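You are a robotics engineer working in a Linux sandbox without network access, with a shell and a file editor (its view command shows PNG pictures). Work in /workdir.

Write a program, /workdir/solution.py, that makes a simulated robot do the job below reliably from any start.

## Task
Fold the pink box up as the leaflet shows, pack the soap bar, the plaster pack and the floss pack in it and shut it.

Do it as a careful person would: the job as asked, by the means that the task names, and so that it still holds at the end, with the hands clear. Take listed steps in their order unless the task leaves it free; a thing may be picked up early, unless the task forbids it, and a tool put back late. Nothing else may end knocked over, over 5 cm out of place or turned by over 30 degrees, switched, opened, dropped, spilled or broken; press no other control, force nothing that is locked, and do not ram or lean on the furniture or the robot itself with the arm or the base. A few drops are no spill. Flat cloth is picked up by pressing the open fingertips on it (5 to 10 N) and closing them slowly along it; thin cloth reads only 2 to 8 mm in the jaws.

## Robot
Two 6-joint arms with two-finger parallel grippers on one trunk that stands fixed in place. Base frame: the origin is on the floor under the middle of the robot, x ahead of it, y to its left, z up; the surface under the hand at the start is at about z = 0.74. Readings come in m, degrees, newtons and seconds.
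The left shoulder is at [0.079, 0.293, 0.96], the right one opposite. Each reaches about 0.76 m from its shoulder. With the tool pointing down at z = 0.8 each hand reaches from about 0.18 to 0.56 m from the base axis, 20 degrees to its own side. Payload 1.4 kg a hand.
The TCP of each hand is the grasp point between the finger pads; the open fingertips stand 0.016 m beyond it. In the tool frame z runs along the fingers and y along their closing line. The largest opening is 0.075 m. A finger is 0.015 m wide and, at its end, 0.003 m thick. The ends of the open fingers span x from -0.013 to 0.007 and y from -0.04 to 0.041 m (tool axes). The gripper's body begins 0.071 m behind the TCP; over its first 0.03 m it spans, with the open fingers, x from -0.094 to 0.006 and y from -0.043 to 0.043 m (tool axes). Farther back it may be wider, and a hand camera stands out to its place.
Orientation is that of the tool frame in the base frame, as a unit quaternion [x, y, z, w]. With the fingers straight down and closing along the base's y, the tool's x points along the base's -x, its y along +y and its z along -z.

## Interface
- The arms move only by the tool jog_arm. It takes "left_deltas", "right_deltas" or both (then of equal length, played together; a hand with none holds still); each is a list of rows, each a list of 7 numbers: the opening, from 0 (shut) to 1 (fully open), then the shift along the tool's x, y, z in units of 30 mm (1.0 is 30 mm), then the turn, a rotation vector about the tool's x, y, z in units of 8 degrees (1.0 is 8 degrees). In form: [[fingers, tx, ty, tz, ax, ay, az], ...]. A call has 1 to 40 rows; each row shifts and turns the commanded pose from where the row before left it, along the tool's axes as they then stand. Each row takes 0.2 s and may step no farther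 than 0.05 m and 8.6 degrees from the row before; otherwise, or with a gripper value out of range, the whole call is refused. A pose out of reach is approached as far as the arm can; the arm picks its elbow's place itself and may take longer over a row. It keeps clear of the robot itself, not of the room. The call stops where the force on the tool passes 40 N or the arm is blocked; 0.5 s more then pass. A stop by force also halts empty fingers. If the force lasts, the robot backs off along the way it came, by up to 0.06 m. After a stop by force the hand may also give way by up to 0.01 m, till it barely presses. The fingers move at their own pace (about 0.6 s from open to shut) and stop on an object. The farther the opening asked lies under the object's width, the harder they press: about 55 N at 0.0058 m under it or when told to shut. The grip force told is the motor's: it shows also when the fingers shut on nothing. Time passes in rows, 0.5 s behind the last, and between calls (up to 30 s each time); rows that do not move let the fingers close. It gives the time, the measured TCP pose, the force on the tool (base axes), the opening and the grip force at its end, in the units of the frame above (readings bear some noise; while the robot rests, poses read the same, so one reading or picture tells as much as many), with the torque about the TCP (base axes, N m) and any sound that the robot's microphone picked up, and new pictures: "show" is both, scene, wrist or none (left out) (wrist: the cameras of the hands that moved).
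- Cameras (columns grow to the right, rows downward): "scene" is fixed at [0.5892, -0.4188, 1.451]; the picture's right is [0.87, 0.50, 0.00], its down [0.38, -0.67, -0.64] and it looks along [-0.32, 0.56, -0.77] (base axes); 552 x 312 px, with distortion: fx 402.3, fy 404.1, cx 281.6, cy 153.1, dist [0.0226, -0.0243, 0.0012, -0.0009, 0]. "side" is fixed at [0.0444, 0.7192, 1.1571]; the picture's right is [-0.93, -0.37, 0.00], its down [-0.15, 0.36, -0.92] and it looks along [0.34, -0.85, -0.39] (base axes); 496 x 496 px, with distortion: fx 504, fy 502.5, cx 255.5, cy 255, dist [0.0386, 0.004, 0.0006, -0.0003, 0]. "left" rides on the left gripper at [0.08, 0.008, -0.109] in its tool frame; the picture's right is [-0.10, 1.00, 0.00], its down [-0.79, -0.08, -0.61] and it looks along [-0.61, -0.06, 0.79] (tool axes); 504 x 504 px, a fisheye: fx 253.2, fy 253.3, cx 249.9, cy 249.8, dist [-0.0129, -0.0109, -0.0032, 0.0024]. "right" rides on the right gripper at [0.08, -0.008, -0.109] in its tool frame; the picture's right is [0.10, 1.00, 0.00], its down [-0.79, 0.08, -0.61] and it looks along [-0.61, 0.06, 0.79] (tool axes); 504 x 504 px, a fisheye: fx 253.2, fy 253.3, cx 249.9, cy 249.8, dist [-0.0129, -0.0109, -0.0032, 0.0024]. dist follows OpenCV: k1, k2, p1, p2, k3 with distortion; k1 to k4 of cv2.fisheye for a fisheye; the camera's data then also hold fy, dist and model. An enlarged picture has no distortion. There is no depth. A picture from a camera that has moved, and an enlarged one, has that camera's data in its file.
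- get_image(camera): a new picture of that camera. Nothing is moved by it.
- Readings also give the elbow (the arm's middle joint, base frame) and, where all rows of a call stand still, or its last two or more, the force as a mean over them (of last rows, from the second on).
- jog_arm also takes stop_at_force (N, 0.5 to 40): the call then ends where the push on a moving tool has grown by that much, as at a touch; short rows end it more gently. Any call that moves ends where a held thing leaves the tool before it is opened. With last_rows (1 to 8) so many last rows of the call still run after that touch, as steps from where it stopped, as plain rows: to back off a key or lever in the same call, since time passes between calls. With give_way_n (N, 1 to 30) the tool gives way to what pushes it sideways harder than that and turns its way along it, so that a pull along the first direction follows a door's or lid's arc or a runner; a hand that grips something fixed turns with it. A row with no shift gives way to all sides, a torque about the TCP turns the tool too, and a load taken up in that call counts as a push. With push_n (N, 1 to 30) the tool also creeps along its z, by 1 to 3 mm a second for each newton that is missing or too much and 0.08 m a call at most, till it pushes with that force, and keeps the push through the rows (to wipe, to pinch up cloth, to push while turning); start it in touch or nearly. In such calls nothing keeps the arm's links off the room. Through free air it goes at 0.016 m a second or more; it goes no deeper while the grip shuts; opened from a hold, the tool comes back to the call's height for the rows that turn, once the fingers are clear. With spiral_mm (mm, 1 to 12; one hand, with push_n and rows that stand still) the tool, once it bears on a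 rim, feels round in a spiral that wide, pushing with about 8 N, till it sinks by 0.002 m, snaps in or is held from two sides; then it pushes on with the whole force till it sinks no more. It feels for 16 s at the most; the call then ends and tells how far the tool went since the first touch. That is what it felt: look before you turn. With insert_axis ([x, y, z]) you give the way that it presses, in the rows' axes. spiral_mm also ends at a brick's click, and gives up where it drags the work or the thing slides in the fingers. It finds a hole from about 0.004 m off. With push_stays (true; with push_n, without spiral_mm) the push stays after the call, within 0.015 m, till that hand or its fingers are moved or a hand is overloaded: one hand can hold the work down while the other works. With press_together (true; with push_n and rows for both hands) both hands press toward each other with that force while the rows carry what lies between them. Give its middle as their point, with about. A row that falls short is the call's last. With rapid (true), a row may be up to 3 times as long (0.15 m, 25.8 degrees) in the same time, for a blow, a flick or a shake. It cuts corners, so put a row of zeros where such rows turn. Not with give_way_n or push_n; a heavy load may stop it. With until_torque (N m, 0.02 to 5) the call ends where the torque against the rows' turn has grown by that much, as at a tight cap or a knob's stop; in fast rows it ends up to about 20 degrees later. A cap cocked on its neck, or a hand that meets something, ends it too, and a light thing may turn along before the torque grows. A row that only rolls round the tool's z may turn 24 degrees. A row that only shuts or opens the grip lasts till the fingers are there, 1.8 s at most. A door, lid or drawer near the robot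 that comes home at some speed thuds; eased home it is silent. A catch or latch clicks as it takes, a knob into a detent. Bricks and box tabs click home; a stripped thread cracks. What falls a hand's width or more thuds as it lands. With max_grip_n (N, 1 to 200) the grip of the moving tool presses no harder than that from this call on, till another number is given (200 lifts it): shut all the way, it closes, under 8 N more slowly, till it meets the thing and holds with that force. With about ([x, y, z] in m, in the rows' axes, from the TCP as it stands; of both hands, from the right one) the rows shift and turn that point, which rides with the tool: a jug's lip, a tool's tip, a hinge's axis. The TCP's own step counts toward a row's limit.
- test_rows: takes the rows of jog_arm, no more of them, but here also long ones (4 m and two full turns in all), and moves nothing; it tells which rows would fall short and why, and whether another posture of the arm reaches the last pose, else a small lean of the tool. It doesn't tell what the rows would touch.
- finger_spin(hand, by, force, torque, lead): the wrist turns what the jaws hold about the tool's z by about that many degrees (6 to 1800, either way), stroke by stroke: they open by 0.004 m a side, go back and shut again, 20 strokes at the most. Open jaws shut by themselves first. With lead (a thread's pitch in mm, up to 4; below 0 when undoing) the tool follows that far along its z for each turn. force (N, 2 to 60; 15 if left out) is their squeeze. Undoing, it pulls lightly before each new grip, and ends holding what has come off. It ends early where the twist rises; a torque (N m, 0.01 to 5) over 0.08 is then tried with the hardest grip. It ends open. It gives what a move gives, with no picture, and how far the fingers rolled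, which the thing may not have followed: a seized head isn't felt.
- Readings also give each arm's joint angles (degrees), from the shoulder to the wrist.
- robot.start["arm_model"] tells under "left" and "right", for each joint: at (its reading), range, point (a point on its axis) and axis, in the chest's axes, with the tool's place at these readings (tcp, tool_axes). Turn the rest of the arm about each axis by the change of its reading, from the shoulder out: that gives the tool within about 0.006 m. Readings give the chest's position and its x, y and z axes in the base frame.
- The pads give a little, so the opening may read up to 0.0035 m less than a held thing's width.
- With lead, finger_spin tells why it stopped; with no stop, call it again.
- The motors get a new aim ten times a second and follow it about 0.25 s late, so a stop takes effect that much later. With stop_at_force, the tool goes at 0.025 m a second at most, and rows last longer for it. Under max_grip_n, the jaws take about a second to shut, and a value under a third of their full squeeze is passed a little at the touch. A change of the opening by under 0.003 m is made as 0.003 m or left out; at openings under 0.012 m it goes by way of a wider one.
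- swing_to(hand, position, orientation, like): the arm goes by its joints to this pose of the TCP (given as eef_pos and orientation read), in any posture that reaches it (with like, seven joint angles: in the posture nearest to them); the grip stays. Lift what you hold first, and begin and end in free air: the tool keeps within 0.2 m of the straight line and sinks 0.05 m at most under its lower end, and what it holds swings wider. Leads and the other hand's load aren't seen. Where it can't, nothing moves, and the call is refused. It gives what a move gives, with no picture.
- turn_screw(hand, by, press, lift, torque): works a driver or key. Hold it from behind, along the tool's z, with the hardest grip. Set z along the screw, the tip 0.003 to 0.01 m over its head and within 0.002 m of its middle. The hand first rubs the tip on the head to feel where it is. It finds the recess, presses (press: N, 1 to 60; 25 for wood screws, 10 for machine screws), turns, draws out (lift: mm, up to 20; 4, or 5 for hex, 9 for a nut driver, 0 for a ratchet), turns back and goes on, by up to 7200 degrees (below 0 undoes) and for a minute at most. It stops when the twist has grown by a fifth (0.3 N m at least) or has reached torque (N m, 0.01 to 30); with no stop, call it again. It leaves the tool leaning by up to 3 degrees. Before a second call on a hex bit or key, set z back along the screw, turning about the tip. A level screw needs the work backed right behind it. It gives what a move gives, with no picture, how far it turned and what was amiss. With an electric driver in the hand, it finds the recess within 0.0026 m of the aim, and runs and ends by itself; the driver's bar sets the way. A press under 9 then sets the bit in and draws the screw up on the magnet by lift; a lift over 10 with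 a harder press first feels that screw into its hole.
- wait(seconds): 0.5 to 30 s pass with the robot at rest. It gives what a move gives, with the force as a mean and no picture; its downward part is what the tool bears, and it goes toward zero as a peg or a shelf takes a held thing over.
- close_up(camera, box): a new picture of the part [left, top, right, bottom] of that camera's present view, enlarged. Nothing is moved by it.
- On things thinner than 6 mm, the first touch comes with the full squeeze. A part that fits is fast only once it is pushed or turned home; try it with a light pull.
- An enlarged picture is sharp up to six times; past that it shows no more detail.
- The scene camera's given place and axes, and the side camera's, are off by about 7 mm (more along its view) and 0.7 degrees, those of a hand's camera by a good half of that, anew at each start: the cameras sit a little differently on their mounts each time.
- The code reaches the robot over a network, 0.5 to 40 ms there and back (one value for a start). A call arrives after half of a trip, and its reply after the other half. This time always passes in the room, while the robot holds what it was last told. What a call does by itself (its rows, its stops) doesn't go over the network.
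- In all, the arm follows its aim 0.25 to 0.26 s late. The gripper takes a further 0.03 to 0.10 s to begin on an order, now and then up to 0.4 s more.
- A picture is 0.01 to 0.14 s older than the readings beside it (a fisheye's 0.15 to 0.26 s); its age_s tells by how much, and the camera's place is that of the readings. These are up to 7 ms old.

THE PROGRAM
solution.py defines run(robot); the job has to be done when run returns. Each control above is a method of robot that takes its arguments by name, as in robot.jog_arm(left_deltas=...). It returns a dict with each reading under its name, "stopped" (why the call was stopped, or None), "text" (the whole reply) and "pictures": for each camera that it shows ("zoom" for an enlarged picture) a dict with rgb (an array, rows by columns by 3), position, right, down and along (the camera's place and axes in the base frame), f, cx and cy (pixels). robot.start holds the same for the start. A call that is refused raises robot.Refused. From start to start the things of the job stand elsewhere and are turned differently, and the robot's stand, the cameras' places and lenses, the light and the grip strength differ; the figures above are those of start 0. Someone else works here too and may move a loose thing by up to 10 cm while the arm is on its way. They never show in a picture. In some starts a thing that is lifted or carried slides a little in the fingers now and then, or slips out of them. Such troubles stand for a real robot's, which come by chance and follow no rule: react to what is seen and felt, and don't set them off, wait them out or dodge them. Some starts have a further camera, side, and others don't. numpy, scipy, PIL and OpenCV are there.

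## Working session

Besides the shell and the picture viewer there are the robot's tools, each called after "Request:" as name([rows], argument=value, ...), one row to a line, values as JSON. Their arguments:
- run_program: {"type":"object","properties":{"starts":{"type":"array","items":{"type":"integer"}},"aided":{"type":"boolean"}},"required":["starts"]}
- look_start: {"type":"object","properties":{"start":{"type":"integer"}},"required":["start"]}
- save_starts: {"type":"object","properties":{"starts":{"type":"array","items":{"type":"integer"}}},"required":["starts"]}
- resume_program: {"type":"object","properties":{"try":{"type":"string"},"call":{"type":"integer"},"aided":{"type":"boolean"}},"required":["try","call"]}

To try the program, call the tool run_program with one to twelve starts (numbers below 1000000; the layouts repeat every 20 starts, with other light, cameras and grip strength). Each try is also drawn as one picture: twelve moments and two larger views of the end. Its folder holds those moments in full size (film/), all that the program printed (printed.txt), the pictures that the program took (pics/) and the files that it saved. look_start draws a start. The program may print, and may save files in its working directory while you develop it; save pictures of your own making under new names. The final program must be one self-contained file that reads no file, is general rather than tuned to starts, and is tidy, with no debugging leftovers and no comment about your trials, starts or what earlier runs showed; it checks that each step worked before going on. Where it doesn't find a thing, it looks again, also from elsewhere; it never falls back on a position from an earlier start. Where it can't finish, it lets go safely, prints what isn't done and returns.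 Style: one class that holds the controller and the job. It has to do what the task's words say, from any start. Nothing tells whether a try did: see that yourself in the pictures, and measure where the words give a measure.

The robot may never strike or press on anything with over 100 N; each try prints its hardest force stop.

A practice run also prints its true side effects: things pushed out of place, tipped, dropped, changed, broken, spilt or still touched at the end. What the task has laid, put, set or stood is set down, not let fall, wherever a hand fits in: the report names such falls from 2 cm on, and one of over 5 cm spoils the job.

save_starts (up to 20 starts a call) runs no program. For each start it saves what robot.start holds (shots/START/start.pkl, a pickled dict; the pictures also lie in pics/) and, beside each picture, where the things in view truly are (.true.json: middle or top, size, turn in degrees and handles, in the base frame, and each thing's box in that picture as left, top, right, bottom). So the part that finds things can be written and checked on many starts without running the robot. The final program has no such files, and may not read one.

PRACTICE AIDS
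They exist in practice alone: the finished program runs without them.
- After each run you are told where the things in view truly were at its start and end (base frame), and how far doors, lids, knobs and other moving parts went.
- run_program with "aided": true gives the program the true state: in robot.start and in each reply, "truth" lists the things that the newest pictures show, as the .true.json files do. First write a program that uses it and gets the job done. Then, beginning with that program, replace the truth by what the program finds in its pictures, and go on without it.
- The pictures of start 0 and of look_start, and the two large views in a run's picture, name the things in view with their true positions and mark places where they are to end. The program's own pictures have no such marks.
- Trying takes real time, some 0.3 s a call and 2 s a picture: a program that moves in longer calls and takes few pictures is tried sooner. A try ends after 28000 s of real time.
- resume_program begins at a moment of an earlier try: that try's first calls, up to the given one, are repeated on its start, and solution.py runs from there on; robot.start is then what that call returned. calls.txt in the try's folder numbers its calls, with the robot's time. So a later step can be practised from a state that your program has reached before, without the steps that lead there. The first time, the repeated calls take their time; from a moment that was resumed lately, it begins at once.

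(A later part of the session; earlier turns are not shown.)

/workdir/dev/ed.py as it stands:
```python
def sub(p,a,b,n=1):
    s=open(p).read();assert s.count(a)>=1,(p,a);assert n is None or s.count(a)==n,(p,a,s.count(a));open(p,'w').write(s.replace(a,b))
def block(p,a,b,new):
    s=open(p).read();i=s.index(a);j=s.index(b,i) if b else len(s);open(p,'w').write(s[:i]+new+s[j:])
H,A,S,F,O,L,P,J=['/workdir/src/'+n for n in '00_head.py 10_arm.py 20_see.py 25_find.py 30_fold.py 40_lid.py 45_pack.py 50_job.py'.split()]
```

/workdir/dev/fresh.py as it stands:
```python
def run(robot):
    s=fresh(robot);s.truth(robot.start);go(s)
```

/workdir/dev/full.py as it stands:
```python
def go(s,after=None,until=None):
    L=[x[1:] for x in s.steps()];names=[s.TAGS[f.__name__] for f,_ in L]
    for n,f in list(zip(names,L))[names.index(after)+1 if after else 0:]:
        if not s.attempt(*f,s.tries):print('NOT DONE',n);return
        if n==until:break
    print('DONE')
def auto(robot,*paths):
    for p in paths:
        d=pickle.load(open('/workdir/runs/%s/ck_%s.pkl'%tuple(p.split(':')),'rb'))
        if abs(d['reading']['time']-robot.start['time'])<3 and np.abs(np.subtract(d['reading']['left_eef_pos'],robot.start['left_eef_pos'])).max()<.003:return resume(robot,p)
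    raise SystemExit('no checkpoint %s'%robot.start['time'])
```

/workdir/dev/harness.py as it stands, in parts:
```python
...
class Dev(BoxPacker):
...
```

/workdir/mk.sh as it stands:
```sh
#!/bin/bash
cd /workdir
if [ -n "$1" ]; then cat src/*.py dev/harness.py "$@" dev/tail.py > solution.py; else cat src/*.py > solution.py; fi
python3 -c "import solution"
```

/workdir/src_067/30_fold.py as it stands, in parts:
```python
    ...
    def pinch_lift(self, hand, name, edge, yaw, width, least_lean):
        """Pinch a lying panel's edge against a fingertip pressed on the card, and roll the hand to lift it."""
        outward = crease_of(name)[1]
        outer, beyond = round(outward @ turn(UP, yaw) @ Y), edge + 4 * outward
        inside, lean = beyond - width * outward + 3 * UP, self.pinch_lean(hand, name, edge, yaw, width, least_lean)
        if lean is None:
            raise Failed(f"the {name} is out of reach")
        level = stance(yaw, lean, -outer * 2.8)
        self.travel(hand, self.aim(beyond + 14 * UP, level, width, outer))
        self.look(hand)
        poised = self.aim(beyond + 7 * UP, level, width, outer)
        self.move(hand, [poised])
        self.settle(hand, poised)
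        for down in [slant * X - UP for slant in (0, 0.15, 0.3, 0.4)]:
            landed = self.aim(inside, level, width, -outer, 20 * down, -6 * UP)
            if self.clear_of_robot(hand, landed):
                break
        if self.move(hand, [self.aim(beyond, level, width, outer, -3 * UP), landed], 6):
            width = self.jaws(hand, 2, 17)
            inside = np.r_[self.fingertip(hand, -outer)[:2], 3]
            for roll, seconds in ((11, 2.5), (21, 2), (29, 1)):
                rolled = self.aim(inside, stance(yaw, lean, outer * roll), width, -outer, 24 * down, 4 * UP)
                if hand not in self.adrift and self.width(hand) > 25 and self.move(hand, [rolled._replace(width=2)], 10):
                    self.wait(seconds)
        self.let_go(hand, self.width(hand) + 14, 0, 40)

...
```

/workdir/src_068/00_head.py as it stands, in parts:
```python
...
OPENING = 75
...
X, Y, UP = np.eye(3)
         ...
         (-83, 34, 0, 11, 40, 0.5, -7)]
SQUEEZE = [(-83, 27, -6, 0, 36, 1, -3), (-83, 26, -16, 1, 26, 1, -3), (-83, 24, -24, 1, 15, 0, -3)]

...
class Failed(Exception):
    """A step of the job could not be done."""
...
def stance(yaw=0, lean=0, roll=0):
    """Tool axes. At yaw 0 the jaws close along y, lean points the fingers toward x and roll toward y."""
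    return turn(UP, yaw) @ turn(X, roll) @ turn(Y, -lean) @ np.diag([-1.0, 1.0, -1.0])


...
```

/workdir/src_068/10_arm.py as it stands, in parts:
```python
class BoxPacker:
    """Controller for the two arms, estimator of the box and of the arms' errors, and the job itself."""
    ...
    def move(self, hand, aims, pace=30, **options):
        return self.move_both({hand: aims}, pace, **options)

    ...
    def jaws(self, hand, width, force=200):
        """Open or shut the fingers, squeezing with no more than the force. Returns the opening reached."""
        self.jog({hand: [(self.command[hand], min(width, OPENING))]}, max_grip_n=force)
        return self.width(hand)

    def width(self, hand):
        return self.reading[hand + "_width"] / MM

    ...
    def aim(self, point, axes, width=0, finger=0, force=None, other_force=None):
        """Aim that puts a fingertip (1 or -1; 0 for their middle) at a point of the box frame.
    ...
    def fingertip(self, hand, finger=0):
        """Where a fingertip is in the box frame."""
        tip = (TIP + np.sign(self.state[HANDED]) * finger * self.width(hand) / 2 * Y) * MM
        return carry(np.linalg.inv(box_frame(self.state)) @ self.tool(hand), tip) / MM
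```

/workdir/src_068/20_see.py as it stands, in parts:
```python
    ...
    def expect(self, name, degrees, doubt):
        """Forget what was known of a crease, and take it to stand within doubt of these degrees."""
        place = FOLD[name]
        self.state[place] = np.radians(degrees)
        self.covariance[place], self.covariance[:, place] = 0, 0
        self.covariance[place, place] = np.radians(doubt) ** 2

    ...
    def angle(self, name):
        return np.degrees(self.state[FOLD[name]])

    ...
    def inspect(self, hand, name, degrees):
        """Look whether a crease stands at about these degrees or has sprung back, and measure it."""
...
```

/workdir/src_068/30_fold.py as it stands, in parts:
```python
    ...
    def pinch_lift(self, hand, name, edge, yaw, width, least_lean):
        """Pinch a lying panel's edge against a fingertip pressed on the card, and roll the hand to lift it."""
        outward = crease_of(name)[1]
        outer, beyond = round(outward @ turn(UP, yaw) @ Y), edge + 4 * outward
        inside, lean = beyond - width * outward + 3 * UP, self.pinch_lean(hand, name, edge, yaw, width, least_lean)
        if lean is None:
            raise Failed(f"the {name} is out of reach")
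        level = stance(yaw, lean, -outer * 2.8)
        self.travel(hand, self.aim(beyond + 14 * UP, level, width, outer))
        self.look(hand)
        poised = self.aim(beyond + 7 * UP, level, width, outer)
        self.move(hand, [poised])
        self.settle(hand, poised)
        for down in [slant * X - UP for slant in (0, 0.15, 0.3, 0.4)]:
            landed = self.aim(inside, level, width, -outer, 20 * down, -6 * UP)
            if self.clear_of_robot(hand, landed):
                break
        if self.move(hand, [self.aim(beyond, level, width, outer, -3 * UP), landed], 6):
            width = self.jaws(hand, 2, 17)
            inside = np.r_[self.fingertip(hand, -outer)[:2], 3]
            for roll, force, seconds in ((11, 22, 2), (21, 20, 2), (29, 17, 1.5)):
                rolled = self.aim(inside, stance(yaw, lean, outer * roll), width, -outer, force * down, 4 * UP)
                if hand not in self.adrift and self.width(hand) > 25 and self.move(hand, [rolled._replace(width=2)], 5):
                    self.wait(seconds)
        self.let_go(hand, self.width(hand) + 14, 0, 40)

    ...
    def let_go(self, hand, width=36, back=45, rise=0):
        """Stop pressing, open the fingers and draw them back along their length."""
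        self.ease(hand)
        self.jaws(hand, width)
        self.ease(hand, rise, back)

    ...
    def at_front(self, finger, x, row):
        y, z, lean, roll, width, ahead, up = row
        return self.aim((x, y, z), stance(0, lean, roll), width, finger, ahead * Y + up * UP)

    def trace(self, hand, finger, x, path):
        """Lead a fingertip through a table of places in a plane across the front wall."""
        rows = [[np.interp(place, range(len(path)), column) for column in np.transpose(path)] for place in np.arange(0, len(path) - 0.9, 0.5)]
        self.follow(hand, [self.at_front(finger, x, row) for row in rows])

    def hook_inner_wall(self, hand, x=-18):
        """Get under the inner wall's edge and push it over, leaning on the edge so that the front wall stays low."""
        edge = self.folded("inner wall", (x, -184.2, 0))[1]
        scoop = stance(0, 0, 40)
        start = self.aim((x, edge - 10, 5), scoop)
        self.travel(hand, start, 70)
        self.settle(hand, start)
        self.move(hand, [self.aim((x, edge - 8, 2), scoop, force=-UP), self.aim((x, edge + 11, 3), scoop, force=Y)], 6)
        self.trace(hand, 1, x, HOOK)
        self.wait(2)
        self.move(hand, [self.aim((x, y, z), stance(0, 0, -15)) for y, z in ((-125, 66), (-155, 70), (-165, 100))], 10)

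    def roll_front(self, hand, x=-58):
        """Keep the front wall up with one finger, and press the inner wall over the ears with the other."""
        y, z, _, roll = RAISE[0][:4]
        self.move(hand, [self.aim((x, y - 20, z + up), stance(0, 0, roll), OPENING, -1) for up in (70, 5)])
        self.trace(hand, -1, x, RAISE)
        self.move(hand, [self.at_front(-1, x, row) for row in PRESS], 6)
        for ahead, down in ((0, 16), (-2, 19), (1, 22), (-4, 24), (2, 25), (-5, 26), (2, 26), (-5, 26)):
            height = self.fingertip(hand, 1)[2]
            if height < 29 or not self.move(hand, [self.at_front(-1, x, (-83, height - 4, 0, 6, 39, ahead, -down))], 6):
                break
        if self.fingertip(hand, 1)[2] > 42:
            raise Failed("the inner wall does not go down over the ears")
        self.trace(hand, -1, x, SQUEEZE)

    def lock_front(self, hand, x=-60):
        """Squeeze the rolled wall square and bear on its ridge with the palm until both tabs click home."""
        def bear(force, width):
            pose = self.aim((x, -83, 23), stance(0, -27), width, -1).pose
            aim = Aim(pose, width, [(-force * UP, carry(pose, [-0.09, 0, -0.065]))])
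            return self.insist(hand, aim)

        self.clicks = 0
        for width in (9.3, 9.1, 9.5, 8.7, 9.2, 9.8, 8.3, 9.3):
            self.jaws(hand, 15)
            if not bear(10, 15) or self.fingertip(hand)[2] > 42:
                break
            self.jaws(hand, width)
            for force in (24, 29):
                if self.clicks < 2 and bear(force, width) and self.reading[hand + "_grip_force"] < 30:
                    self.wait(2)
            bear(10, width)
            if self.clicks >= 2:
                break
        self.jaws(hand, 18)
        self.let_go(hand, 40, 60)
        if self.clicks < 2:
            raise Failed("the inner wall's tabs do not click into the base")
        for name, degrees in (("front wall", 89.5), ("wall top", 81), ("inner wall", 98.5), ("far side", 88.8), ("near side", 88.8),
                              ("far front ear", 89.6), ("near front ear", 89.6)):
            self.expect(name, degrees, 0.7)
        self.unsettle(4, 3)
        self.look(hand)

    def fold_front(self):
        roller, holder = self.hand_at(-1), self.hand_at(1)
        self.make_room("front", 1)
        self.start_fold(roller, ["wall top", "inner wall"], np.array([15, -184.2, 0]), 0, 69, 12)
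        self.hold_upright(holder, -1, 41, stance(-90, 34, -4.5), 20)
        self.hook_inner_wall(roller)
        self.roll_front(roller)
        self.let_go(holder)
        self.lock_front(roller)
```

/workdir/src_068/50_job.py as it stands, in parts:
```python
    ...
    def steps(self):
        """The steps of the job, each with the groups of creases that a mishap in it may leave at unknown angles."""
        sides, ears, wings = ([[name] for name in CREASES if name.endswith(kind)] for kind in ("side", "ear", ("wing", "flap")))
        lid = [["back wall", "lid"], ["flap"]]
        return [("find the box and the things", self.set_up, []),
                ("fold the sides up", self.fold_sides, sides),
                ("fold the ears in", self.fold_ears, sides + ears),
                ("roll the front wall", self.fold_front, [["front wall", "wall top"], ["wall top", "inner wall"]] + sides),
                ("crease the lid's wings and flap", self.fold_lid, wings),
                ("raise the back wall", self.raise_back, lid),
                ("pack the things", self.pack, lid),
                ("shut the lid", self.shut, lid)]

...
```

```bash
cd /workdir && python3 - <<'E'
exec(open('dev/ed.py').read())
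sub(O,'''            width = self.jaws(hand, 2, 17)
''','''            width = self.jaws(hand, 2, 24 if name.endswith("side") and self.angle(name) > 5.5 else 17)
''')
sub(O,'''            for roll, force, seconds in ((11, 22, 2), (21, 20, 2), (29, 17, 1.5)):
                rolled = self.aim(inside, stance(yaw, lean, outer * roll), width, -outer, force * down, 4 * UP)
                if hand not in self.adrift and self.width(hand) > 25 and self.move(hand, [rolled._replace(width=2)], 5):
''','''            for roll, seconds in ((11, 2.5), (21, 2), (29, 1)):
                rolled = self.aim(inside, stance(yaw, lean, outer * roll), width, -outer, 24 * down, 4 * UP)
                if hand not in self.adrift and self.width(hand) > 25 and self.move(hand, [rolled._replace(width=2)], 10):
''')
sub(O,'''for y, z in ((-125, 66), (-155, 70), (-165, 100))], 10)
''','''for y, z in ((-125, 66), (-155, 70), (-165, 100))], 10)
        self.expect("front wall", 15, 3)
        self.expect("wall top", 1, 1)
        self.inspect(hand, "inner wall", 54)
        if self.angle("inner wall") < 35:
            raise Failed("the inner wall has not come over")
''')
sub(O,'''            if height < 29 or not self.move(hand, [self.at_front(-1, x, (-83, height - 4, 0, 6, 39, ahead, -down))], 6):
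                break
        if self.fingertip(hand, 1)[2] > 42:
            raise Failed("the inner wall does not go down over the ears")
        self.trace(hand, -1, x, SQUEEZE)
''','''            width = np.interp(height, (32, 45), (32, 39))
            if height < 32 or not self.move(hand, [self.at_front(-1, x, (-83, height - 4, 0, 6, width, ahead, -down))], 6):
                break
        for name, degrees in (("front wall", 58), ("wall top", 8), ("inner wall", 80)):
            self.expect(name, degrees, 10)
        if self.fingertip(hand, 1)[2] > 42:
            raise Failed("the inner wall does not go down over the ears")
        self.trace(hand, -1, x, SQUEEZE)
        if self.width(hand) > 25:
            raise Failed("the inner wall is jammed between the fingers")
''')
sub(O,'''        self.hook_inner_wall(roller)
''','''        if self.angle("inner wall") < 35:
            self.hook_inner_wall(roller)
''')
sub(H,'SQUEEZE = [(-83, 27, -6, 0, 36, 1, -3), (-83, 26, -16, 1, 26, 1, -3)','SQUEEZE = [(-83, 27, -6, 0, 31, 1, -5), (-83, 26, -16, 1, 24, 1, -3)')
sub(J,'self.fold_ears, sides + ears)','self.fold_ears, ears)')
sub(J,'[["front wall", "wall top"], ["wall top", "inner wall"]] + sides)','[["front wall", "inner wall"]])')
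E
cat > dev/a1.py <<'E'
def run(robot):
    s=auto(robot,'068_start40:ears','068_start50:ears');s.verbose=2;s.tries=3
    lock=s.lock_front;n=[0]
    def l(h):
        n[0]+=1;s.verbose=1
        if n[0]==1 and s.reading['time']>690:
            s.jaws(h,18);s.let_go(h,40,60);s.verbose=2;raise Failed('test')
        if n[0]==1:
            s.verbose=2;raise Failed('test')
        lock(h)
    s.lock_front=l
    go(s,'ears','front')
E
./mk.sh dev/full.py dev/a1.py
```

```text
(no output)
```

Request:
resume_program(try="068_start40", call=319, aided=true)

```text
start 40: the program crashed; ended at 788 s after 190 calls; force stops 0; side effects: none; picture: runs/075_start40/film.png
truly, at the start (base frame, m): pink box middle [0.306, -0.026, 0.741], turned 0.0 degrees; soap bar middle [0.489, 0.173, 0.75], turned 87.0 degrees; pink box inside top [0.306, -0.024, 0.743], turned 0.0 degrees; plaster pack middle [0.505, -0.013, 0.749], turned -90.0 degrees; floss pack middle [0.5, -0.121, 0.749], turned -112.0 degrees; pink box inner wall middle [0.307, -0.187, 0.741], turned to 0.0 degrees (shut 90.0, open 0.0); pink box wall top middle [0.307, -0.16, 0.741], turned to -0.0 degrees (shut 90.0, open 0.0); pink box front wall middle [0.307, -0.132, 0.741], turned to -0.0 degrees (shut 90.0, open 0.0); pink box right front ear middle [0.418, -0.132, 0.741], turned to -0.0 degrees (shut 90.0, open 0.0); pink box back wall middle [0.305, 0.081, 0.741], turned to -0.0 degrees (shut 90.0, open 0.0); pink box lid middle [0.305, 0.182, 0.741], turned to 0.0 degrees (shut 90.0, open 0.0); pink box left front ear middle [0.196, -0.134, 0.741], turned to -0.0 degrees (shut 90.0, open 0.0); pink box right back ear middle [0.416, 0.081, 0.741], turned to 0.0 degrees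 (shut 90.0, open 0.0); pink box right lid wing middle [0.406, 0.185, 0.741], turned to 0.0 degrees (shut 90.0, open 0.0); pink box right side middle [0.417, -0.025, 0.741], turned to 0.0 degrees (shut 90.0, open 0.0); pink box left back ear middle [0.194, 0.079, 0.741], turned to 0.0 degrees (shut 90.0, open 0.0)
truly, at the end (base frame, m): pink box middle [0.36, -0.033, 0.741], turned 1.0 degrees; soap bar middle [0.508, 0.086, 0.75], turned 88.0 degrees; pink box inside top [0.359, -0.031, 0.743], turned 1.0 degrees; plaster pack middle [0.505, -0.013, 0.749], turned -90.0 degrees; floss pack middle [0.5, -0.121, 0.749], turned -112.0 degrees; pink box wall top middle [0.361, -0.111, 0.791], turned to 81.3 degrees (shut 90.0, open 0.0); pink box left back ear middle [0.299, 0.044, 0.767], turned to 90.3 degrees (shut 90.0, open 0.0); pink box left front ear middle [0.303, -0.112, 0.767], turned to 89.6 degrees (shut 90.0, open 0.0); pink box inner wall middle [0.361, -0.107, 0.767], turned to 97.8 degrees (shut 90.0, open 0.0); pink box front wall middle [0.361, -0.114, 0.766], turned to 89.5 degrees (shut 90.0, open 0.0); pink box left side middle [0.273, -0.034, 0.766], turned to 88.9 degrees (shut 90.0, open 0.0); pink box right front ear middle [0.419, -0.11, 0.767], turned to 89.6 degrees (shut 90.0, open 0.0); pink box back wall middle [0.357, 0.074, 0.741], turned to -0.0 degrees (shut 90.0, open 0.0); pink box left lid wing middle [0.255, 0.176, 0.742], turned to 0.5 degrees (shut 90.0, open 0.0); pink box right side middle [0.446, -0.031, 0.766], turned to 88.9 degrees (shut 90.0, open 0.0); pink box right back ear middle [0.418, 0.045, 0.767], turned to 94.2 degrees (shut 90.0, open 0.0)
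truly, parts that move: pink box inner wall turns from 90 (shut) to 0 (open) degrees: 0 at the start, 0 to 127.1 on the way, 97.8 at the end; pink box wall top turns from 90 (shut) to 0 (open) degrees: -0 at the start, -0.5 to 81.5 on the way, 81.3 at the end; pink box front wall turns from 90 (shut) to 0 (open) degrees: -0 at the start, -0.1 to 90.8 on the way, 89.5 at the end; pink box right front ear turns from 90 (shut) to 0 (open) degrees: -0 at the start, -0 to 100 on the way, 89.6 at the end; pink box back wall turns from 90 (shut) to 0 (open) degrees: -0 at the start, -0.7 to 1.5 on the way, -0 at the end; pink box lid turns from 90 (shut) to 0 (open) degrees: 0 at the start, -0.1 to 1.5 on the way, -0 at the end; pink box left front ear turns from 90 (shut) to 0 (open) degrees: -0 at the start, -0 to 96.1 on the way, 89.6 at the end; pink box right back ear turns from 90 (shut) to 0 (open) degrees: 0 at the start, 0 to 94.9 on the way, 94.2 at the end
                                                                                                                                                                                                                                                                                                                                                                                                                                                                                                                                                                                                                                                                                                                                                                                                                                                                                                                                                                                                                                                                                                                                                                                                                                                                                                                                                                                                                                                                                 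                                                                                                                                                                                                               
Traceback (most recent call last):
  File "solution.py", line 1974, in run
    try: _run(robot)
         ~~~~^^^^^^^
  File "solution.py", line 1969, in run
    go(s,'ears','front')
    ~~^^^^^^^^^^^^^^^^^^
  File "solution.py", line 1950, in go
    if not s.attempt(*f,s.tries):print('NOT DONE',n);return
           ~~~~~~~~~^^^^^^^^^^^^
  File "solution.py", line 1896, in attempt
    if r:s.ckpt(s.TAGS[step.__name__])
         ~~~~~~^^^^^^^^^^^^^^^^^^^^^^^
  File "solution.py", line 1932, in ckpt
    pickle.dump(d,open('ck_%s.pkl'%tag,'wb'))
    ~~~~~~~~~~~^^^^^^^^^^^^^^^^^^^^^^^^^^^^^^
AttributeError: Can't get local object 'run.<locals>.l'
```

```bash
cd /workdir && cat > dev/fr.sh <<'E'
#!/bin/bash
# fr.sh RUN pattern
grep -E "$2" runs/$1/printed.txt | sed -E 's/ff[0-9]+ nf[0-9]+ fb[0-9]+ nb[0-9]+ //; s/  +/ /g; s/\[ /[/g; s/^ *[0-9.]+ //; s/_inner_wall|_front//; s/stopped in row.*hand\): //; s/; the commanded.*//' | cut -c1-${W:-150}
E
chmod +x dev/fr.sh; dev/fr.sh 075_start40 'roll_front.*w[0-4]|look|MISHAP|find_box|CKPT|heard|DONE' | tail -n +6
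```

```text
 look #377 right start_fold: m[6] err[10.7 7.6 0. ] 1.0 fb-2 WT+6 IW-7 hand[0.6 0.3 0.3]
 look #380 left grip_wall: m[5] err[9.4 7.5 0. ] 1.4 fb-2 WT+6 IW-7 hand[0.5 0.5 -0.2]
 look #401 right hook: m[25] err[6.2 4.5 0. ] 1.9 NS-12 fb-2 IW+2 hand[0.2 0.1 0. ]
#416 roll: R[-59.4 -60.7 45.8] w41.8 g0 F[-1 -2 9] box(364 -31 0.0 t0) FS81 NS92 FW91 WT10 IW91
#417 roll: R[-57.4 -65.7 27.8] w38.9 g1 F[0 2 3] box(364 -31 0.0 t0) FS84 NS92 FW90 WT12 IW121
#418 roll: R[-58. -62.7 26.5] w31.3 g7 F[-2 -3 5] box(364 -31 0.0 t0) FS85 NS92 FW90 WT16 IW123
#419 roll: R[-57.9 -64.9 27.5] w28.4 g6 F[-1 -1 4] box(364 -31 0.0 t0) FS86 NS92 FW90 WT16 IW125
#420 roll: R[-58. -67.5 28. ] w24.8 g10 F[-2 0 4] box(364 -31 0.0 t0) FS86 NS92 FW90 WT19 IW127
#421 roll: R[-58.1 -70.1 28.7] w20.5 g10 F[-2 1 6] box(364 -31 0.0 t0) FS86 NS92 FW90 WT26 IW127
#422 roll: R[-57.9 -72.4 28.9] w16.6 g18 F[-1 3 7] box(364 -31 0.0 t0) FS87 NS92 FW90 WT33 IW127
#425 MISHAP Failed ['fold', 'l']: box(362 -35 0.0 t1) FS87 NS88 FW90 WT43 IW123 the held thing left the tool
#437 park: R[-90.7 -331. 225. ] w29.5 g0 F[-1 0 0] box(372 -26 8.0 t0) FS86 NS86 FW82 WT22 IW97 BW1 heard: thud
 find_box #445 err[9.5 6.9 0. ] 0.7 ff+5 nf+8 FW-2 WT-9 IW+9
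 look #448 left grip_wall: m[3] err[8.5 6.8 0. ] 0.5 ff+5 nf+8 FW-4 WT-9 IW+11 hand[-0.3 0.3 -0.3]
 look #458 left make_room: m[2] err[8.5 7.5 0. ] 1.0 ff+5 nf+8 FW-4 WT-9 IW+11 hand[-0.4 0.1 -0.8]
 look #462 left grip_wall: m[6] err[8.6 6.7 0. ] 1.1 ff+5 nf+8 WT-9 IW+10 hand[0.3 1. -0.4]
#480 roll: R[-57.6 -66.2 29.7] w40.0 g0 F[-1 0 2] box(359 -37 1.0 t0) FS86 NS92 FW86 WT29 IW100
#481 roll: R[-57. -73.6 7.9] w32.0 g0 F[1 1 1] box(359 -37 1.0 t0) FS87 NS92 FW90 WT34 IW122
#482 roll: R[-57.7 -67.3 13.5] w30.6 g2 F[-1 0 -2] box(359 -37 1.0 t0) FS87 NS92 FW89 WT33 IW118
#483 roll: R[-56.7 -69.8 24.1] w27.0 g2 F[0 0 -2] box(360 -37 1.0 t0) FS86 NS92 FW90 WT31 IW119
#484 roll: R[-56.2 -71.5 26.8] w23.4 g2 F[-2 -1 -1] box(360 -37 1.0 t0) FS87 NS92 FW90 WT32 IW120
#485 roll: R[-56.4 -73.8 27.4] w18.4 g5 F[-1 -2 -1] box(360 -37 1.0 t0) FS87 NS92 FW90 WT36 IW124
#486 roll: R[-57.6 -76.3 29.9] w15.5 g3 F[0 0 0] box(360 -39 1.0 t0) FS87 NS92 FW90 WT43 IW122 the held thing left the tool
#501 insist: R[-60.3 -77.7 22.4] w9.4 g6 F[-3 1 28] box(359 -34 1.0 t0) FS89 NS89 FW90 WT82 IW99 heard: click, click
 look #509 right lock: m[0] err[8.4 8.1 0. ] 1.3 hand[0.5 0. 0. ]
#509 CKPT front: box(360 -33 1.0 t0) FS89 NS89 FW90 WT81 IW98
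 if not s.attempt(*f,s.tries):print('NOT DONE',n);return
```

```bash
cd /workdir && python3 - <<'E'
exec(open('dev/ed.py').read())
sub(O,'''((0, 16), (-2, 19), (1, 22), (-4, 24), (2, 25), (-5, 26), (2, 26), (-5, 26)):
            height = self.fingertip(hand, 1)[2]
            width = np.interp(height, (32, 45), (32, 39))
            if height < 32 or not self.move(hand, [self.at_front(-1, x, (-83, height - 4, 0, 6, width, ahead, -down))], 6):
                break
        for name, degrees in (("front wall", 58), ("wall top", 8), ("inner wall", 80)):
            self.expect(name, degrees, 10)
        if self.fingertip(hand, 1)[2] > 42:
            raise Failed("the inner wall does not go down over the ears")
        self.trace(hand, -1, x, SQUEEZE)
        if self.width(hand) > 25:
            raise Failed("the inner wall is jammed between the fingers")
''','''((0, 13), (-2, 16), (1, 19), (-4, 22), (2, 24), (-5, 25), (2, 26), (-5, 26)):
            height = self.fingertip(hand, 1)[2]
            if height < 38 or not self.move(hand, [self.at_front(-1, x, (-83, height - 4, 0, 6, 36, ahead, -down))], 6):
                break
        for name, degrees in (("front wall", 70), ("wall top", 15), ("inner wall", 90)):
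            self.expect(name, degrees, 10)
        if self.fingertip(hand, 1)[2] < 42:
            self.trace(hand, -1, x, SQUEEZE)
        if self.width(hand) > 25:
            self.let_go(hand, OPENING, 60)
            raise Failed("the inner wall does not go down over the ears")
''')
sub(O,'self.let_go(hand, 40, 60)','self.let_go(hand, OPENING, 60)')
E
cat > dev/a1.py <<'E'
N=[0]
def lock_front(s,h):
    N[0]+=1;s.verbose=1
    if N[0]==1:
        s.jaws(h,9.3);s.jaws(h,18);s.verbose=2;s.let_go(h,OPENING,60);raise Failed('test')
    BoxPacker.lock_front(s,h)
Dev.lock_front=lock_front
def run(robot):
    s=auto(robot,'068_start40:ears','068_start50:ears');s.verbose=2;s.tries=3
    go(s,'ears','front')
E
./mk.sh dev/full.py dev/a1.py
```

```text
(no output)
```

Request:
resume_program(try="068_start50", call=347, aided=true)

```text
start 50: the program ran to its end; ended at 794 s after 158 calls; force stops 0; side effects: none; picture: runs/076_start50/film.png
truly, at the start (base frame, m): pink box middle [0.356, -0.039, 0.741], turned 28.0 degrees; soap bar middle [0.549, 0.044, 0.75], turned -102.0 degrees; pink box inside top [0.356, -0.038, 0.743], turned 28.0 degrees; plaster pack middle [0.561, -0.1, 0.749], turned -90.0 degrees; floss pack middle [0.492, -0.272, 0.749], turned 1.0 degrees; pink box back wall middle [0.306, 0.054, 0.741], turned to -0.0 degrees (shut 90.0, open 0.0); pink box right back ear middle [0.405, 0.106, 0.741], turned to 0.0 degrees (shut 90.0, open 0.0); pink box lid middle [0.259, 0.144, 0.741], turned to -0.0 degrees (shut 90.0, open 0.0); pink box right lid wing middle [0.346, 0.194, 0.741], turned to 0.0 degrees (shut 90.0, open 0.0); pink box left back ear middle [0.209, 0.002, 0.741], turned to 0.0 degrees (shut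 90.0, open 0.0); pink box right side middle [0.454, 0.013, 0.741], turned to 0.0 degrees (shut 90.0, open 0.0); pink box left front ear middle [0.309, -0.186, 0.741], turned to -0.0 degrees (shut 90.0, open 0.0); pink box left lid wing middle [0.168, 0.099, 0.741], turned to 0.0 degrees (shut 90.0, open 0.0); pink box left side middle [0.258, -0.092, 0.741], turned to 0.0 degrees (shut 90.0, open 0.0); pink box lid flap middle [0.214, 0.229, 0.741], turned to 0.0 degrees (shut 90.0, open 0.0); pink box front wall middle [0.406, -0.133, 0.741], turned to -0.0 degrees (shut 90.0, open 0.0)
truly, at the end (base frame, m): pink box middle [0.391, -0.007, 0.742], turned 5.0 degrees; soap bar middle [0.549, 0.044, 0.75], turned -102.0 degrees; pink box inside top [0.391, -0.005, 0.743], turned 5.0 degrees; plaster pack middle [0.564, -0.099, 0.749], turned -92.0 degrees; floss pack middle [0.492, -0.272, 0.749], turned 1.0 degrees; pink box wall top middle [0.397, -0.085, 0.791], turned to 79.5 degrees (shut 90.0, open 0.0); pink box left back ear middle [0.326, 0.065, 0.767], turned to 92.7 degrees (shut 90.0, open 0.0); pink box left front ear middle [0.34, -0.09, 0.767], turned to 89.6 degrees (shut 90.0, open 0.0); pink box inner wall middle [0.397, -0.081, 0.768], turned to 99.6 degrees (shut 90.0, open 0.0); pink box front wall middle [0.398, -0.088, 0.766], turned to 89.5 degrees (shut 90.0, open 0.0); pink box left side middle [0.304, -0.014, 0.766], turned to 88.8 degrees (shut 90.0, open 0.0); pink box right front ear middle [0.455, -0.08, 0.767], turned to 89.6 degrees (shut 90.0, open 0.0); pink box back wall middle [0.383, 0.099, 0.742], turned to -0.1 degrees (shut 90.0, open 0.0); pink box right back ear middle [0.444, 0.074, 0.767], turned to 93.7 degrees (shut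 90.0, open 0.0); pink box left lid wing middle [0.274, 0.195, 0.742], turned to 0.0 degrees (shut 90.0, open 0.0); pink box right side middle [0.478, 0.0, 0.766], turned to 88.8 degrees (shut 90.0, open 0.0)
truly, parts that move: pink box back wall turns from 90 (shut) to 0 (open) degrees: -0 at the start, -0.7 to 0.3 on the way, -0.1 at the end; pink box right back ear turns from 90 (shut) to 0 (open) degrees: 0 at the start, 0 to 94.2 on the way, 93.7 at the end; pink box lid turns from 90 (shut) to 0 (open) degrees: -0 at the start, -0 to 0.1 on the way, -0 at the end; pink box right lid wing turns from 90 (shut) to 0 (open) degrees: 0 at the start, 0 to 0.1 on the way, 0.1 at the end; pink box left back ear turns from 90 (shut) to 0 (open) degrees: 0 at the start, 0 to 93.1 on the way, 92.7 at the end; pink box right side turns from 90 (shut) to 0 (open) degrees: 0 at the start, 0 to 88.8 on the way, 88.8 at the end; pink box left front ear turns from 90 (shut) to 0 (open) degrees: -0 at the start, -0 to 94 on the way, 89.6 at the end; pink box left lid wing turns from 90 (shut) to 0 (open) degrees: 0 at the start, 0 to 0 on the way, 0 at the end
```

```bash
cd /workdir && dev/fr.sh 076_start50 'roll_front.*w[0-4]|look|MISHAP|find_box|CKPT|heard|DONE|let_go.*R\[' | awk '/hook/{f=1} f'
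```

```text
 look #414 right hook: m[10] err[-2.8 -7.9 0. ] -0.6 NS-13 nf-5 fb-2 hand[0.1 0. 0. ]
#429 roll: R[-60.9 -62.9 44.3] w41.3 g0 F[-2 -4 10] box(382 -11 2.0 t0) FS80 NS92 FW91 WT8 IW94
#430 roll: R[-60.3 -64.2 38.8] w37.8 g1 F[0 0 6] box(382 -11 2.0 t0) FS82 NS92 FW91 WT10 IW105
#431 roll: R[-60.8 -66.5 33. ] w37.8 g1 F[1 0 10] box(382 -11 2.0 t0) FS82 NS92 FW91 WT14 IW109
#432 roll: R[-60.5 -64.8 31.7] w31.2 g3 F[-1 -2 6] box(382 -11 2.0 t0) FS84 NS92 FW91 WT18 IW115
#433 roll: R[-59.9 -67.8 31.6] w28.1 g7 F[-3 -2 7] box(382 -11 2.0 t0) FS85 NS92 FW90 WT18 IW119
#434 roll: R[-60.1 -69.5 32.2] w25.0 g10 F[-1 -1 6] box(382 -11 2.0 t0) FS85 NS92 FW90 WT20 IW121
#435 roll: R[-59.7 -72.2 31.5] w20.7 g11 F[0 -2 8] box(382 -11 2.0 t0) FS86 NS92 FW90 WT22 IW126
#436 roll: R[-59.3 -74.6 30.9] w16.4 g15 F[0 0 8] box(382 -11 2.0 t0) FS87 NS92 FW90 WT31 IW126
#442 let_go: R[-60. -77. 26.1] w18.3 g3 F[-2 -1 0] box(382 -15 2.0 t0) FS87 NS87 FW90 WT40 IW122
#444 let_go: R[-34.4 -76.4 83.5] w74.9 g0 F[-1 0 0] box(385 -14 3.0 t0) FS79 NS80 FW52 WT22 IW74
#444 MISHAP Failed ['fold', 'lock_front']: box(385 -14 3.0 t0) FS79 NS80 FW52 WT22 IW74
#448 let_go: R[-34.3 -75.9 84.4] w74.9 g0 F[1 0 0] box(385 -14 3.0 t0) FS79 NS80 FW52 WT22 IW74
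#450 let_go: R[-15.5 -76.9 122.7] w74.9 g0 F[0 1 0] box(385 -14 3.0 t0) FS79 NS80 FW52 WT22 IW74
 find_box #460 err[0.1 -8.2 0. ] -0.9 ff+4 nb-4 WT+2 IW-8
 look #463 left grip_wall: m[29] err[-0.7 -8.2 0. ] -0.8 ff+4 nb-4 FW-4 WT+4 IW-3 hand[0.3 0. 0.2]
#482 roll: R[-60.7 -62.6 44.3] w41.0 g0 F[-1 -2 7] box(391 -15 3.0 t0) FS82 NS92 FW91 WT20 IW81
#483 roll: R[-63.3 -69.5 27.8] w35.9 g1 F[-1 0 2] box(391 -15 3.0 t0) FS86 NS92 FW88 WT31 IW105
#484 roll: R[-61.8 -67.1 24.5] w30.4 g1 F[-2 -2 2] box(391 -15 3.0 t0) FS86 NS92 FW89 WT32 IW112
#485 roll: R[-61.3 -69.2 25.6] w26.9 g3 F[-2 0 1] box(391 -15 3.0 t0) FS86 NS92 FW90 WT33 IW115
#486 roll: R[-63.2 -73.6 28.7] w23.4 g3 F[-1 0 0] box(391 -17 3.0 t0) FS86 NS92 FW90 WT34 IW118 the held thing left the tool
#487 roll: R[-61.8 -75. 28.4] w19.9 g3 F[0 -1 0] box(391 -16 3.0 t0) FS87 NS92 FW90 WT36 IW122 the held thing left the tool
#488 roll: R[-58.5 -74.1 28.6] w17.9 g2 F[0 1 0] box(394 -14 4.0 t0) FS87 NS92 FW90 WT40 IW121 the held thing left the tool
#497 insist: R[-61. -73.9 19.5] w10.1 g6 F[4 1 26] box(394 -9 3.0 t0) FS89 NS89 FW90 WT81 IW99 heard: click, click
 look #505 right fold: m[1] err[-2. -11. 0.] -1.2 nb-4 hand[-0. -0.3 -0.9]
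#505 CKPT front: box(391 -7 5.0 t0) FS89 NS89 FW90 WT80 IW100
DONE
```

```bash
cd /workdir && python3 - <<'E'
exec(open('dev/ed.py').read())
sub(O,'''        self.expect("front wall", 15, 3)
        self.expect("wall top", 1, 1)
''','''        for name, degrees in (("near side", 91), ("front wall", 15), ("wall top", 1)):
            self.expect(name, degrees, 2)
''')
sub(O,'(("front wall", 70), ("wall top", 15), ("inner wall", 90))','(("near side", 83), ("front wall", 60), ("wall top", 20), ("inner wall", 80))')
E
./mk.sh dev/m.py; python3 mock.py 9 | tail -3; ./mk.sh dev/full.py dev/fresh.py; cp -r src src_077
```

```text
  near: t=600 lower_lid: near wing / leftstalk -5
  near: t=613 tuck_flap: far wing / leftroot1 -4
  mock time 631
```

Request:
run_program(starts=[74,75,76,77,78,79,64,65,69,72,73,60], aided=true)

```text
start 74: the program ran to its end; ended at 1339 s after 855 calls; force stops 1, the hardest at 40 N; side effects: none; picture: runs/077_start74/film.png
truly, at the start (base frame, m): pink box middle [0.302, -0.099, 0.741], turned -3.0 degrees; soap bar middle [0.496, 0.018, 0.75], turned -110.0 degrees; pink box inside top [0.302, -0.097, 0.743], turned -3.0 degrees; plaster pack middle [0.5, -0.128, 0.749], turned -101.0 degrees; floss pack middle [0.496, -0.24, 0.749], turned -105.0 degrees; pink box wall top middle [0.294, -0.232, 0.741], turned to -0.0 degrees (shut 90.0, open 0.0); pink box inner wall middle [0.292, -0.26, 0.741], turned to 0.0 degrees (shut 90.0, open 0.0); pink box front wall middle [0.296, -0.205, 0.741], turned to -0.0 degrees (shut 90.0, open 0.0); pink box back wall middle [0.309, 0.008, 0.741], turned to -0.0 degrees (shut 90.0, open 0.0); pink box left back ear middle [0.198, 0.014, 0.741], turned to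 0.0 degrees (shut 90.0, open 0.0); pink box lid middle [0.315, 0.108, 0.741], turned to 0.0 degrees (shut 90.0, open 0.0); pink box left lid wing middle [0.214, 0.118, 0.741], turned to 0.0 degrees (shut 90.0, open 0.0); pink box right front ear middle [0.406, -0.213, 0.741], turned to -0.0 degrees (shut 90.0, open 0.0); pink box left front ear middle [0.185, -0.199, 0.741], turned to -0.0 degrees (shut 90.0, open 0.0); pink box left side middle [0.191, -0.092, 0.741], turned to 0.0 degrees (shut 90.0, open 0.0); pink box right back ear middle [0.419, 0.0, 0.741], turned to 0.0 degrees (shut 90.0, open 0.0)
truly, at the end (base frame, m): pink box middle [0.347, -0.033, 0.741], turned 0.0 degrees; soap bar middle [0.342, 0.009, 0.753], turned 1.0 degrees; pink box inside top [0.347, -0.031, 0.743], turned 0.0 degrees; plaster pack middle [0.31, -0.064, 0.752], turned 180.0 degrees; floss pack middle [0.387, -0.06, 0.752], turned -179.0 degrees; teal t-shirt middle [0.395, 0.511, 0.76], its own corners (two of the hem, then the upper outer ends) [[0.338, 0.467, 0.756], [0.342, 0.499, 0.741], [0.399, 0.483, 0.741], [0.341, 0.616, 0.741]], the middle of its top edge [0.43, 0.528, 0.744], 24% lying open; thread guard middle [0.323, -0.537, 0.756], turned 0.0 degrees; thread guard middle [0.237, -0.537, 0.762], turned 0.0 degrees; spare wheel middle [0.44, -0.52, 0.752], turned 0.0 degrees; pink box wall top middle [0.347, -0.111, 0.791], turned to 81.4 degrees (shut 90.0, open 0.0); guard board middle [0.28, -0.58, 0.752], turned -90.0 degrees; pink box left front ear middle [0.29, -0.111, 0.766], turned to 89.6 degrees (shut 90.0, open 0.0); pink box front wall middle [0.347, -0.114, 0.766], turned to 89.5 degrees (shut 90.0, open 0.0); pink box inner wall middle [0.347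, -0.107, 0.767], turned to 97.7 degrees (shut 90.0, open 0.0); pink box lid flap middle [0.347, -0.103, 0.764], turned to 84.8 degrees (shut 90.0, open 0.0); pink box right front ear middle [0.404, -0.111, 0.765], turned to 89.6 degrees (shut 90.0, open 0.0)
truly, parts that move: pink box wall top turns from 90 (shut) to 0 (open) degrees: -0 at the start, -0.3 to 83.4 on the way, 81.4 at the end; pink box inner wall turns from 90 (shut) to 0 (open) degrees: 0 at the start, 0 to 126.5 on the way, 97.7 at the end; pink box front wall turns from 90 (shut) to 0 (open) degrees: -0 at the start, -0.1 to 90.7 on the way, 89.5 at the end; pink box back wall turns from 90 (shut) to 0 (open) degrees: -0 at the start, -1.3 to 90.6 on the way, 87.6 at the end; pink box left back ear turns from 90 (shut) to 0 (open) degrees: 0 at the start, -5.5 to 162.3 on the way, 89.6 at the end; pink box lid turns from 90 (shut) to 0 (open) degrees: 0 at the start, -2.1 to 94.9 on the way, 94.9 at the end; pink box left lid wing turns from 90 (shut) to 0 (open) degrees: 0 at the start, 0 to 156.4 on the way, 90.8 at the end; pink box right front ear turns from 90 (shut) to 0 (open) degrees: -0 at the start, -3.4 to 167.5 on the way, 89.6 at the end

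start 75: the program ran to its end; ended at 1380 s after 847 calls; force stops 0; side effects: none; picture: runs/077_start75/film.png
truly, at the start (base frame, m): pink box middle [0.427, -0.083, 0.741], turned 4.0 degrees; soap bar middle [0.649, 0.071, 0.75], turned -92.0 degrees; pink box inside top [0.427, -0.081, 0.743], turned 4.0 degrees; plaster pack middle [0.625, -0.111, 0.749], turned -117.0 degrees; floss pack middle [0.577, -0.261, 0.749], turned -77.0 degrees; pink box left lid wing middle [0.312, 0.12, 0.741], turned to 0.0 degrees (shut 90.0, open 0.0); pink box inner wall middle [0.438, -0.244, 0.741], turned to 0.0 degrees (shut 90.0, open 0.0); pink box left front ear middle [0.324, -0.197, 0.741], turned to -0.0 degrees (shut 90.0, open 0.0); pink box left back ear middle [0.309, 0.015, 0.741], turned to 0.0 degrees (shut 90.0, open 0.0); pink box wall top middle [0.436, -0.216, 0.741], turned to -0.0 degrees (shut 90.0, open 0.0); pink box lid middle [0.413, 0.124, 0.741], turned to 0.0 degrees (shut 90.0, open 0.0); pink box front wall middle [0.434, -0.189, 0.741], turned to -0.0 degrees (shut 90.0, open 0.0); pink box back wall middle [0.42, 0.023, 0.741], turned to -0.0 degrees (shut 90.0, open 0.0); pink box lid flap middle [0.406, 0.22, 0.741], turned to 0.0 degrees (shut 90.0, open 0.0); pink box left side middle [0.316, -0.09, 0.741], turned to 0.0 degrees (shut 90.0, open 0.0); pink box right lid wing middle [0.513, 0.134, 0.741], turned to 0.0 degrees (shut 90.0, open 0.0)
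truly, at the end (base frame, m): pink box middle [0.402, -0.033, 0.741], turned 1.0 degrees; soap bar middle [0.397, 0.009, 0.753], turned 0.0 degrees; pink box inside top [0.402, -0.032, 0.743], turned 1.0 degrees; plaster pack middle [0.366, -0.062, 0.752], turned -179.0 degrees; floss pack middle [0.439, -0.06, 0.752], turned 1.0 degrees; thread guard middle [0.387, -0.537, 0.762], turned 0.0 degrees; pink box wall top middle [0.403, -0.112, 0.791], turned to 80.4 degrees (shut 90.0, open 0.0); pink box left front ear middle [0.346, -0.112, 0.766], turned to 89.6 degrees (shut 90.0, open 0.0); thread guard middle [0.473, -0.537, 0.756], turned 0.0 degrees; pink box front wall middle [0.403, -0.115, 0.766], turned to 89.5 degrees (shut 90.0, open 0.0); pink box inner wall middle [0.403, -0.108, 0.767], turned to 98.6 degrees (shut 90.0, open 0.0); pink box lid flap middle [0.403, -0.103, 0.764], turned to 84.9 degrees (shut 90.0, open 0.0); guard board middle [0.43, -0.58, 0.752], turned -90.0 degrees; thread guard middle [0.387, -0.623, 0.762], turned 0.0 degrees; pink box right front ear middle [0.46, -0.111, 0.765], turned to 89.6 degrees (shut 90.0, open 0.0); teal t-shirt middle [0.545, 0.513, 0.762], its own corners (two of the hem, then the upper outer ends) [[0.489, 0.467, 0.756], [0.492, 0.499, 0.741], [0.548, 0.484, 0.741], [0.491, 0.616, 0.741]], the middle of its top edge [0.579, 0.528, 0.744], 23% lying open
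truly, parts that move: pink box left lid wing turns from 90 (shut) to 0 (open) degrees: 0 at the start, 0 to 157.1 on the way, 91.3 at the end; pink box inner wall turns from 90 (shut) to 0 (open) degrees: 0 at the start, -0.1 to 125.1 on the way, 98.6 at the end; pink box left front ear turns from 90 (shut) to 0 (open) degrees: -0 at the start, -6 to 163.5 on the way, 89.6 at the end; pink box left back ear turns from 90 (shut) to 0 (open) degrees: 0 at the start, -6 to 163.2 on the way, 89.7 at the end; pink box wall top turns from 90 (shut) to 0 (open) degrees: -0 at the start, -0.5 to 81.2 on the way, 80.4 at the end; pink box lid turns from 90 (shut) to 0 (open) degrees: 0 at the start, -0.3 to 94.9 on the way, 94.9 at the end; pink box front wall turns from 90 (shut) to 0 (open) degrees: -0 at the start, -0.1 to 90.6 on the way, 89.5 at the end; pink box back wall turns from 90 (shut) to 0 (open) degrees: -0 at the start, -1.1 to 90.7 on the way, 87.6 at the end

start 76: the program ran to its end; ended at 1406 s after 899 calls; force stops 1, the hardest at 40 N; side effects: none; picture: runs/077_start76/film.png
truly, at the start (base frame, m): pink box middle [0.351, 0.019, 0.741], turned 18.0 degrees; soap bar middle [0.552, 0.071, 0.75], turned -108.0 degrees; pink box inside top [0.351, 0.021, 0.743], turned 18.0 degrees; plaster pack middle [0.556, -0.09, 0.749], turned -88.0 degrees; floss pack middle [0.468, -0.211, 0.749], turned -110.0 degrees; pink box back wall middle [0.319, 0.121, 0.741], turned to -0.0 degrees (shut 90.0, open 0.0); pink box lid middle [0.288, 0.217, 0.741], turned to -0.0 degrees (shut 90.0, open 0.0); pink box left back ear middle [0.213, 0.086, 0.741], turned to 0.0 degrees (shut 90.0, open 0.0); pink box left front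 ear middle [0.278, -0.117, 0.741], turned to -0.0 degrees (shut 90.0, open 0.0); pink box right back ear middle [0.425, 0.154, 0.741], turned to 0.0 degrees (shut 90.0, open 0.0); pink box left lid wing middle [0.191, 0.189, 0.741], turned to 0.0 degrees (shut 90.0, open 0.0); pink box right lid wing middle [0.383, 0.251, 0.741], turned to 0.0 degrees (shut 90.0, open 0.0); pink box left side middle [0.245, -0.015, 0.741], turned to 0.0 degrees (shut 90.0, open 0.0); pink box inner wall middle [0.401, -0.135, 0.741], turned to -0.0 degrees (shut 90.0, open 0.0); pink box wall top middle [0.392, -0.108, 0.741], turned to -0.0 degrees (shut 90.0, open 0.0); pink box right side middle [0.457, 0.053, 0.741], turned to 0.0 degrees (shut 90.0, open 0.0)
truly, at the end (base frame, m): pink box middle [0.36, -0.039, 0.741], turned -1.0 degrees; soap bar middle [0.355, 0.003, 0.753], turned -1.0 degrees; pink box inside top [0.36, -0.037, 0.743], turned -1.0 degrees; plaster pack middle [0.326, -0.067, 0.752], turned -178.0 degrees; floss pack middle [0.398, -0.068, 0.752], turned -180.0 degrees; thread guard middle [0.287, -0.487, 0.762], turned 0.0 degrees; thread guard middle [0.373, -0.487, 0.756], turned 0.0 degrees; guard board middle [0.33, -0.53, 0.752], turned -90.0 degrees; thread guard middle [0.287, -0.573, 0.762], turned 0.0 degrees; pink box wall top middle [0.36, -0.117, 0.791], turned to 79.5 degrees (shut 90.0, open 0.0); thread guard middle [0.373, -0.573, 0.756], turned 0.0 degrees; pink box left front ear middle [0.302, -0.117, 0.766], turned to 89.6 degrees (shut 90.0, open 0.0); spare wheel middle [0.49, -0.47, 0.752], turned 0.0 degrees; pink box front wall middle [0.36, -0.12, 0.766], turned to 89.5 degrees (shut 90.0, open 0.0); teal t-shirt middle [0.445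, 0.563, 0.762], its own corners (two of the hem, then the upper outer ends) [[0.389, 0.517, 0.756], [0.392, 0.549, 0.741], [0.448, 0.534, 0.741], [0.391, 0.666, 0.741]], the middle of its top edge [0.479, 0.578, 0.744], 23% lying open; pink box inner wall middle [0.36, -0.113, 0.768], turned to 99.5 degrees (shut 90.0, open 0.0)
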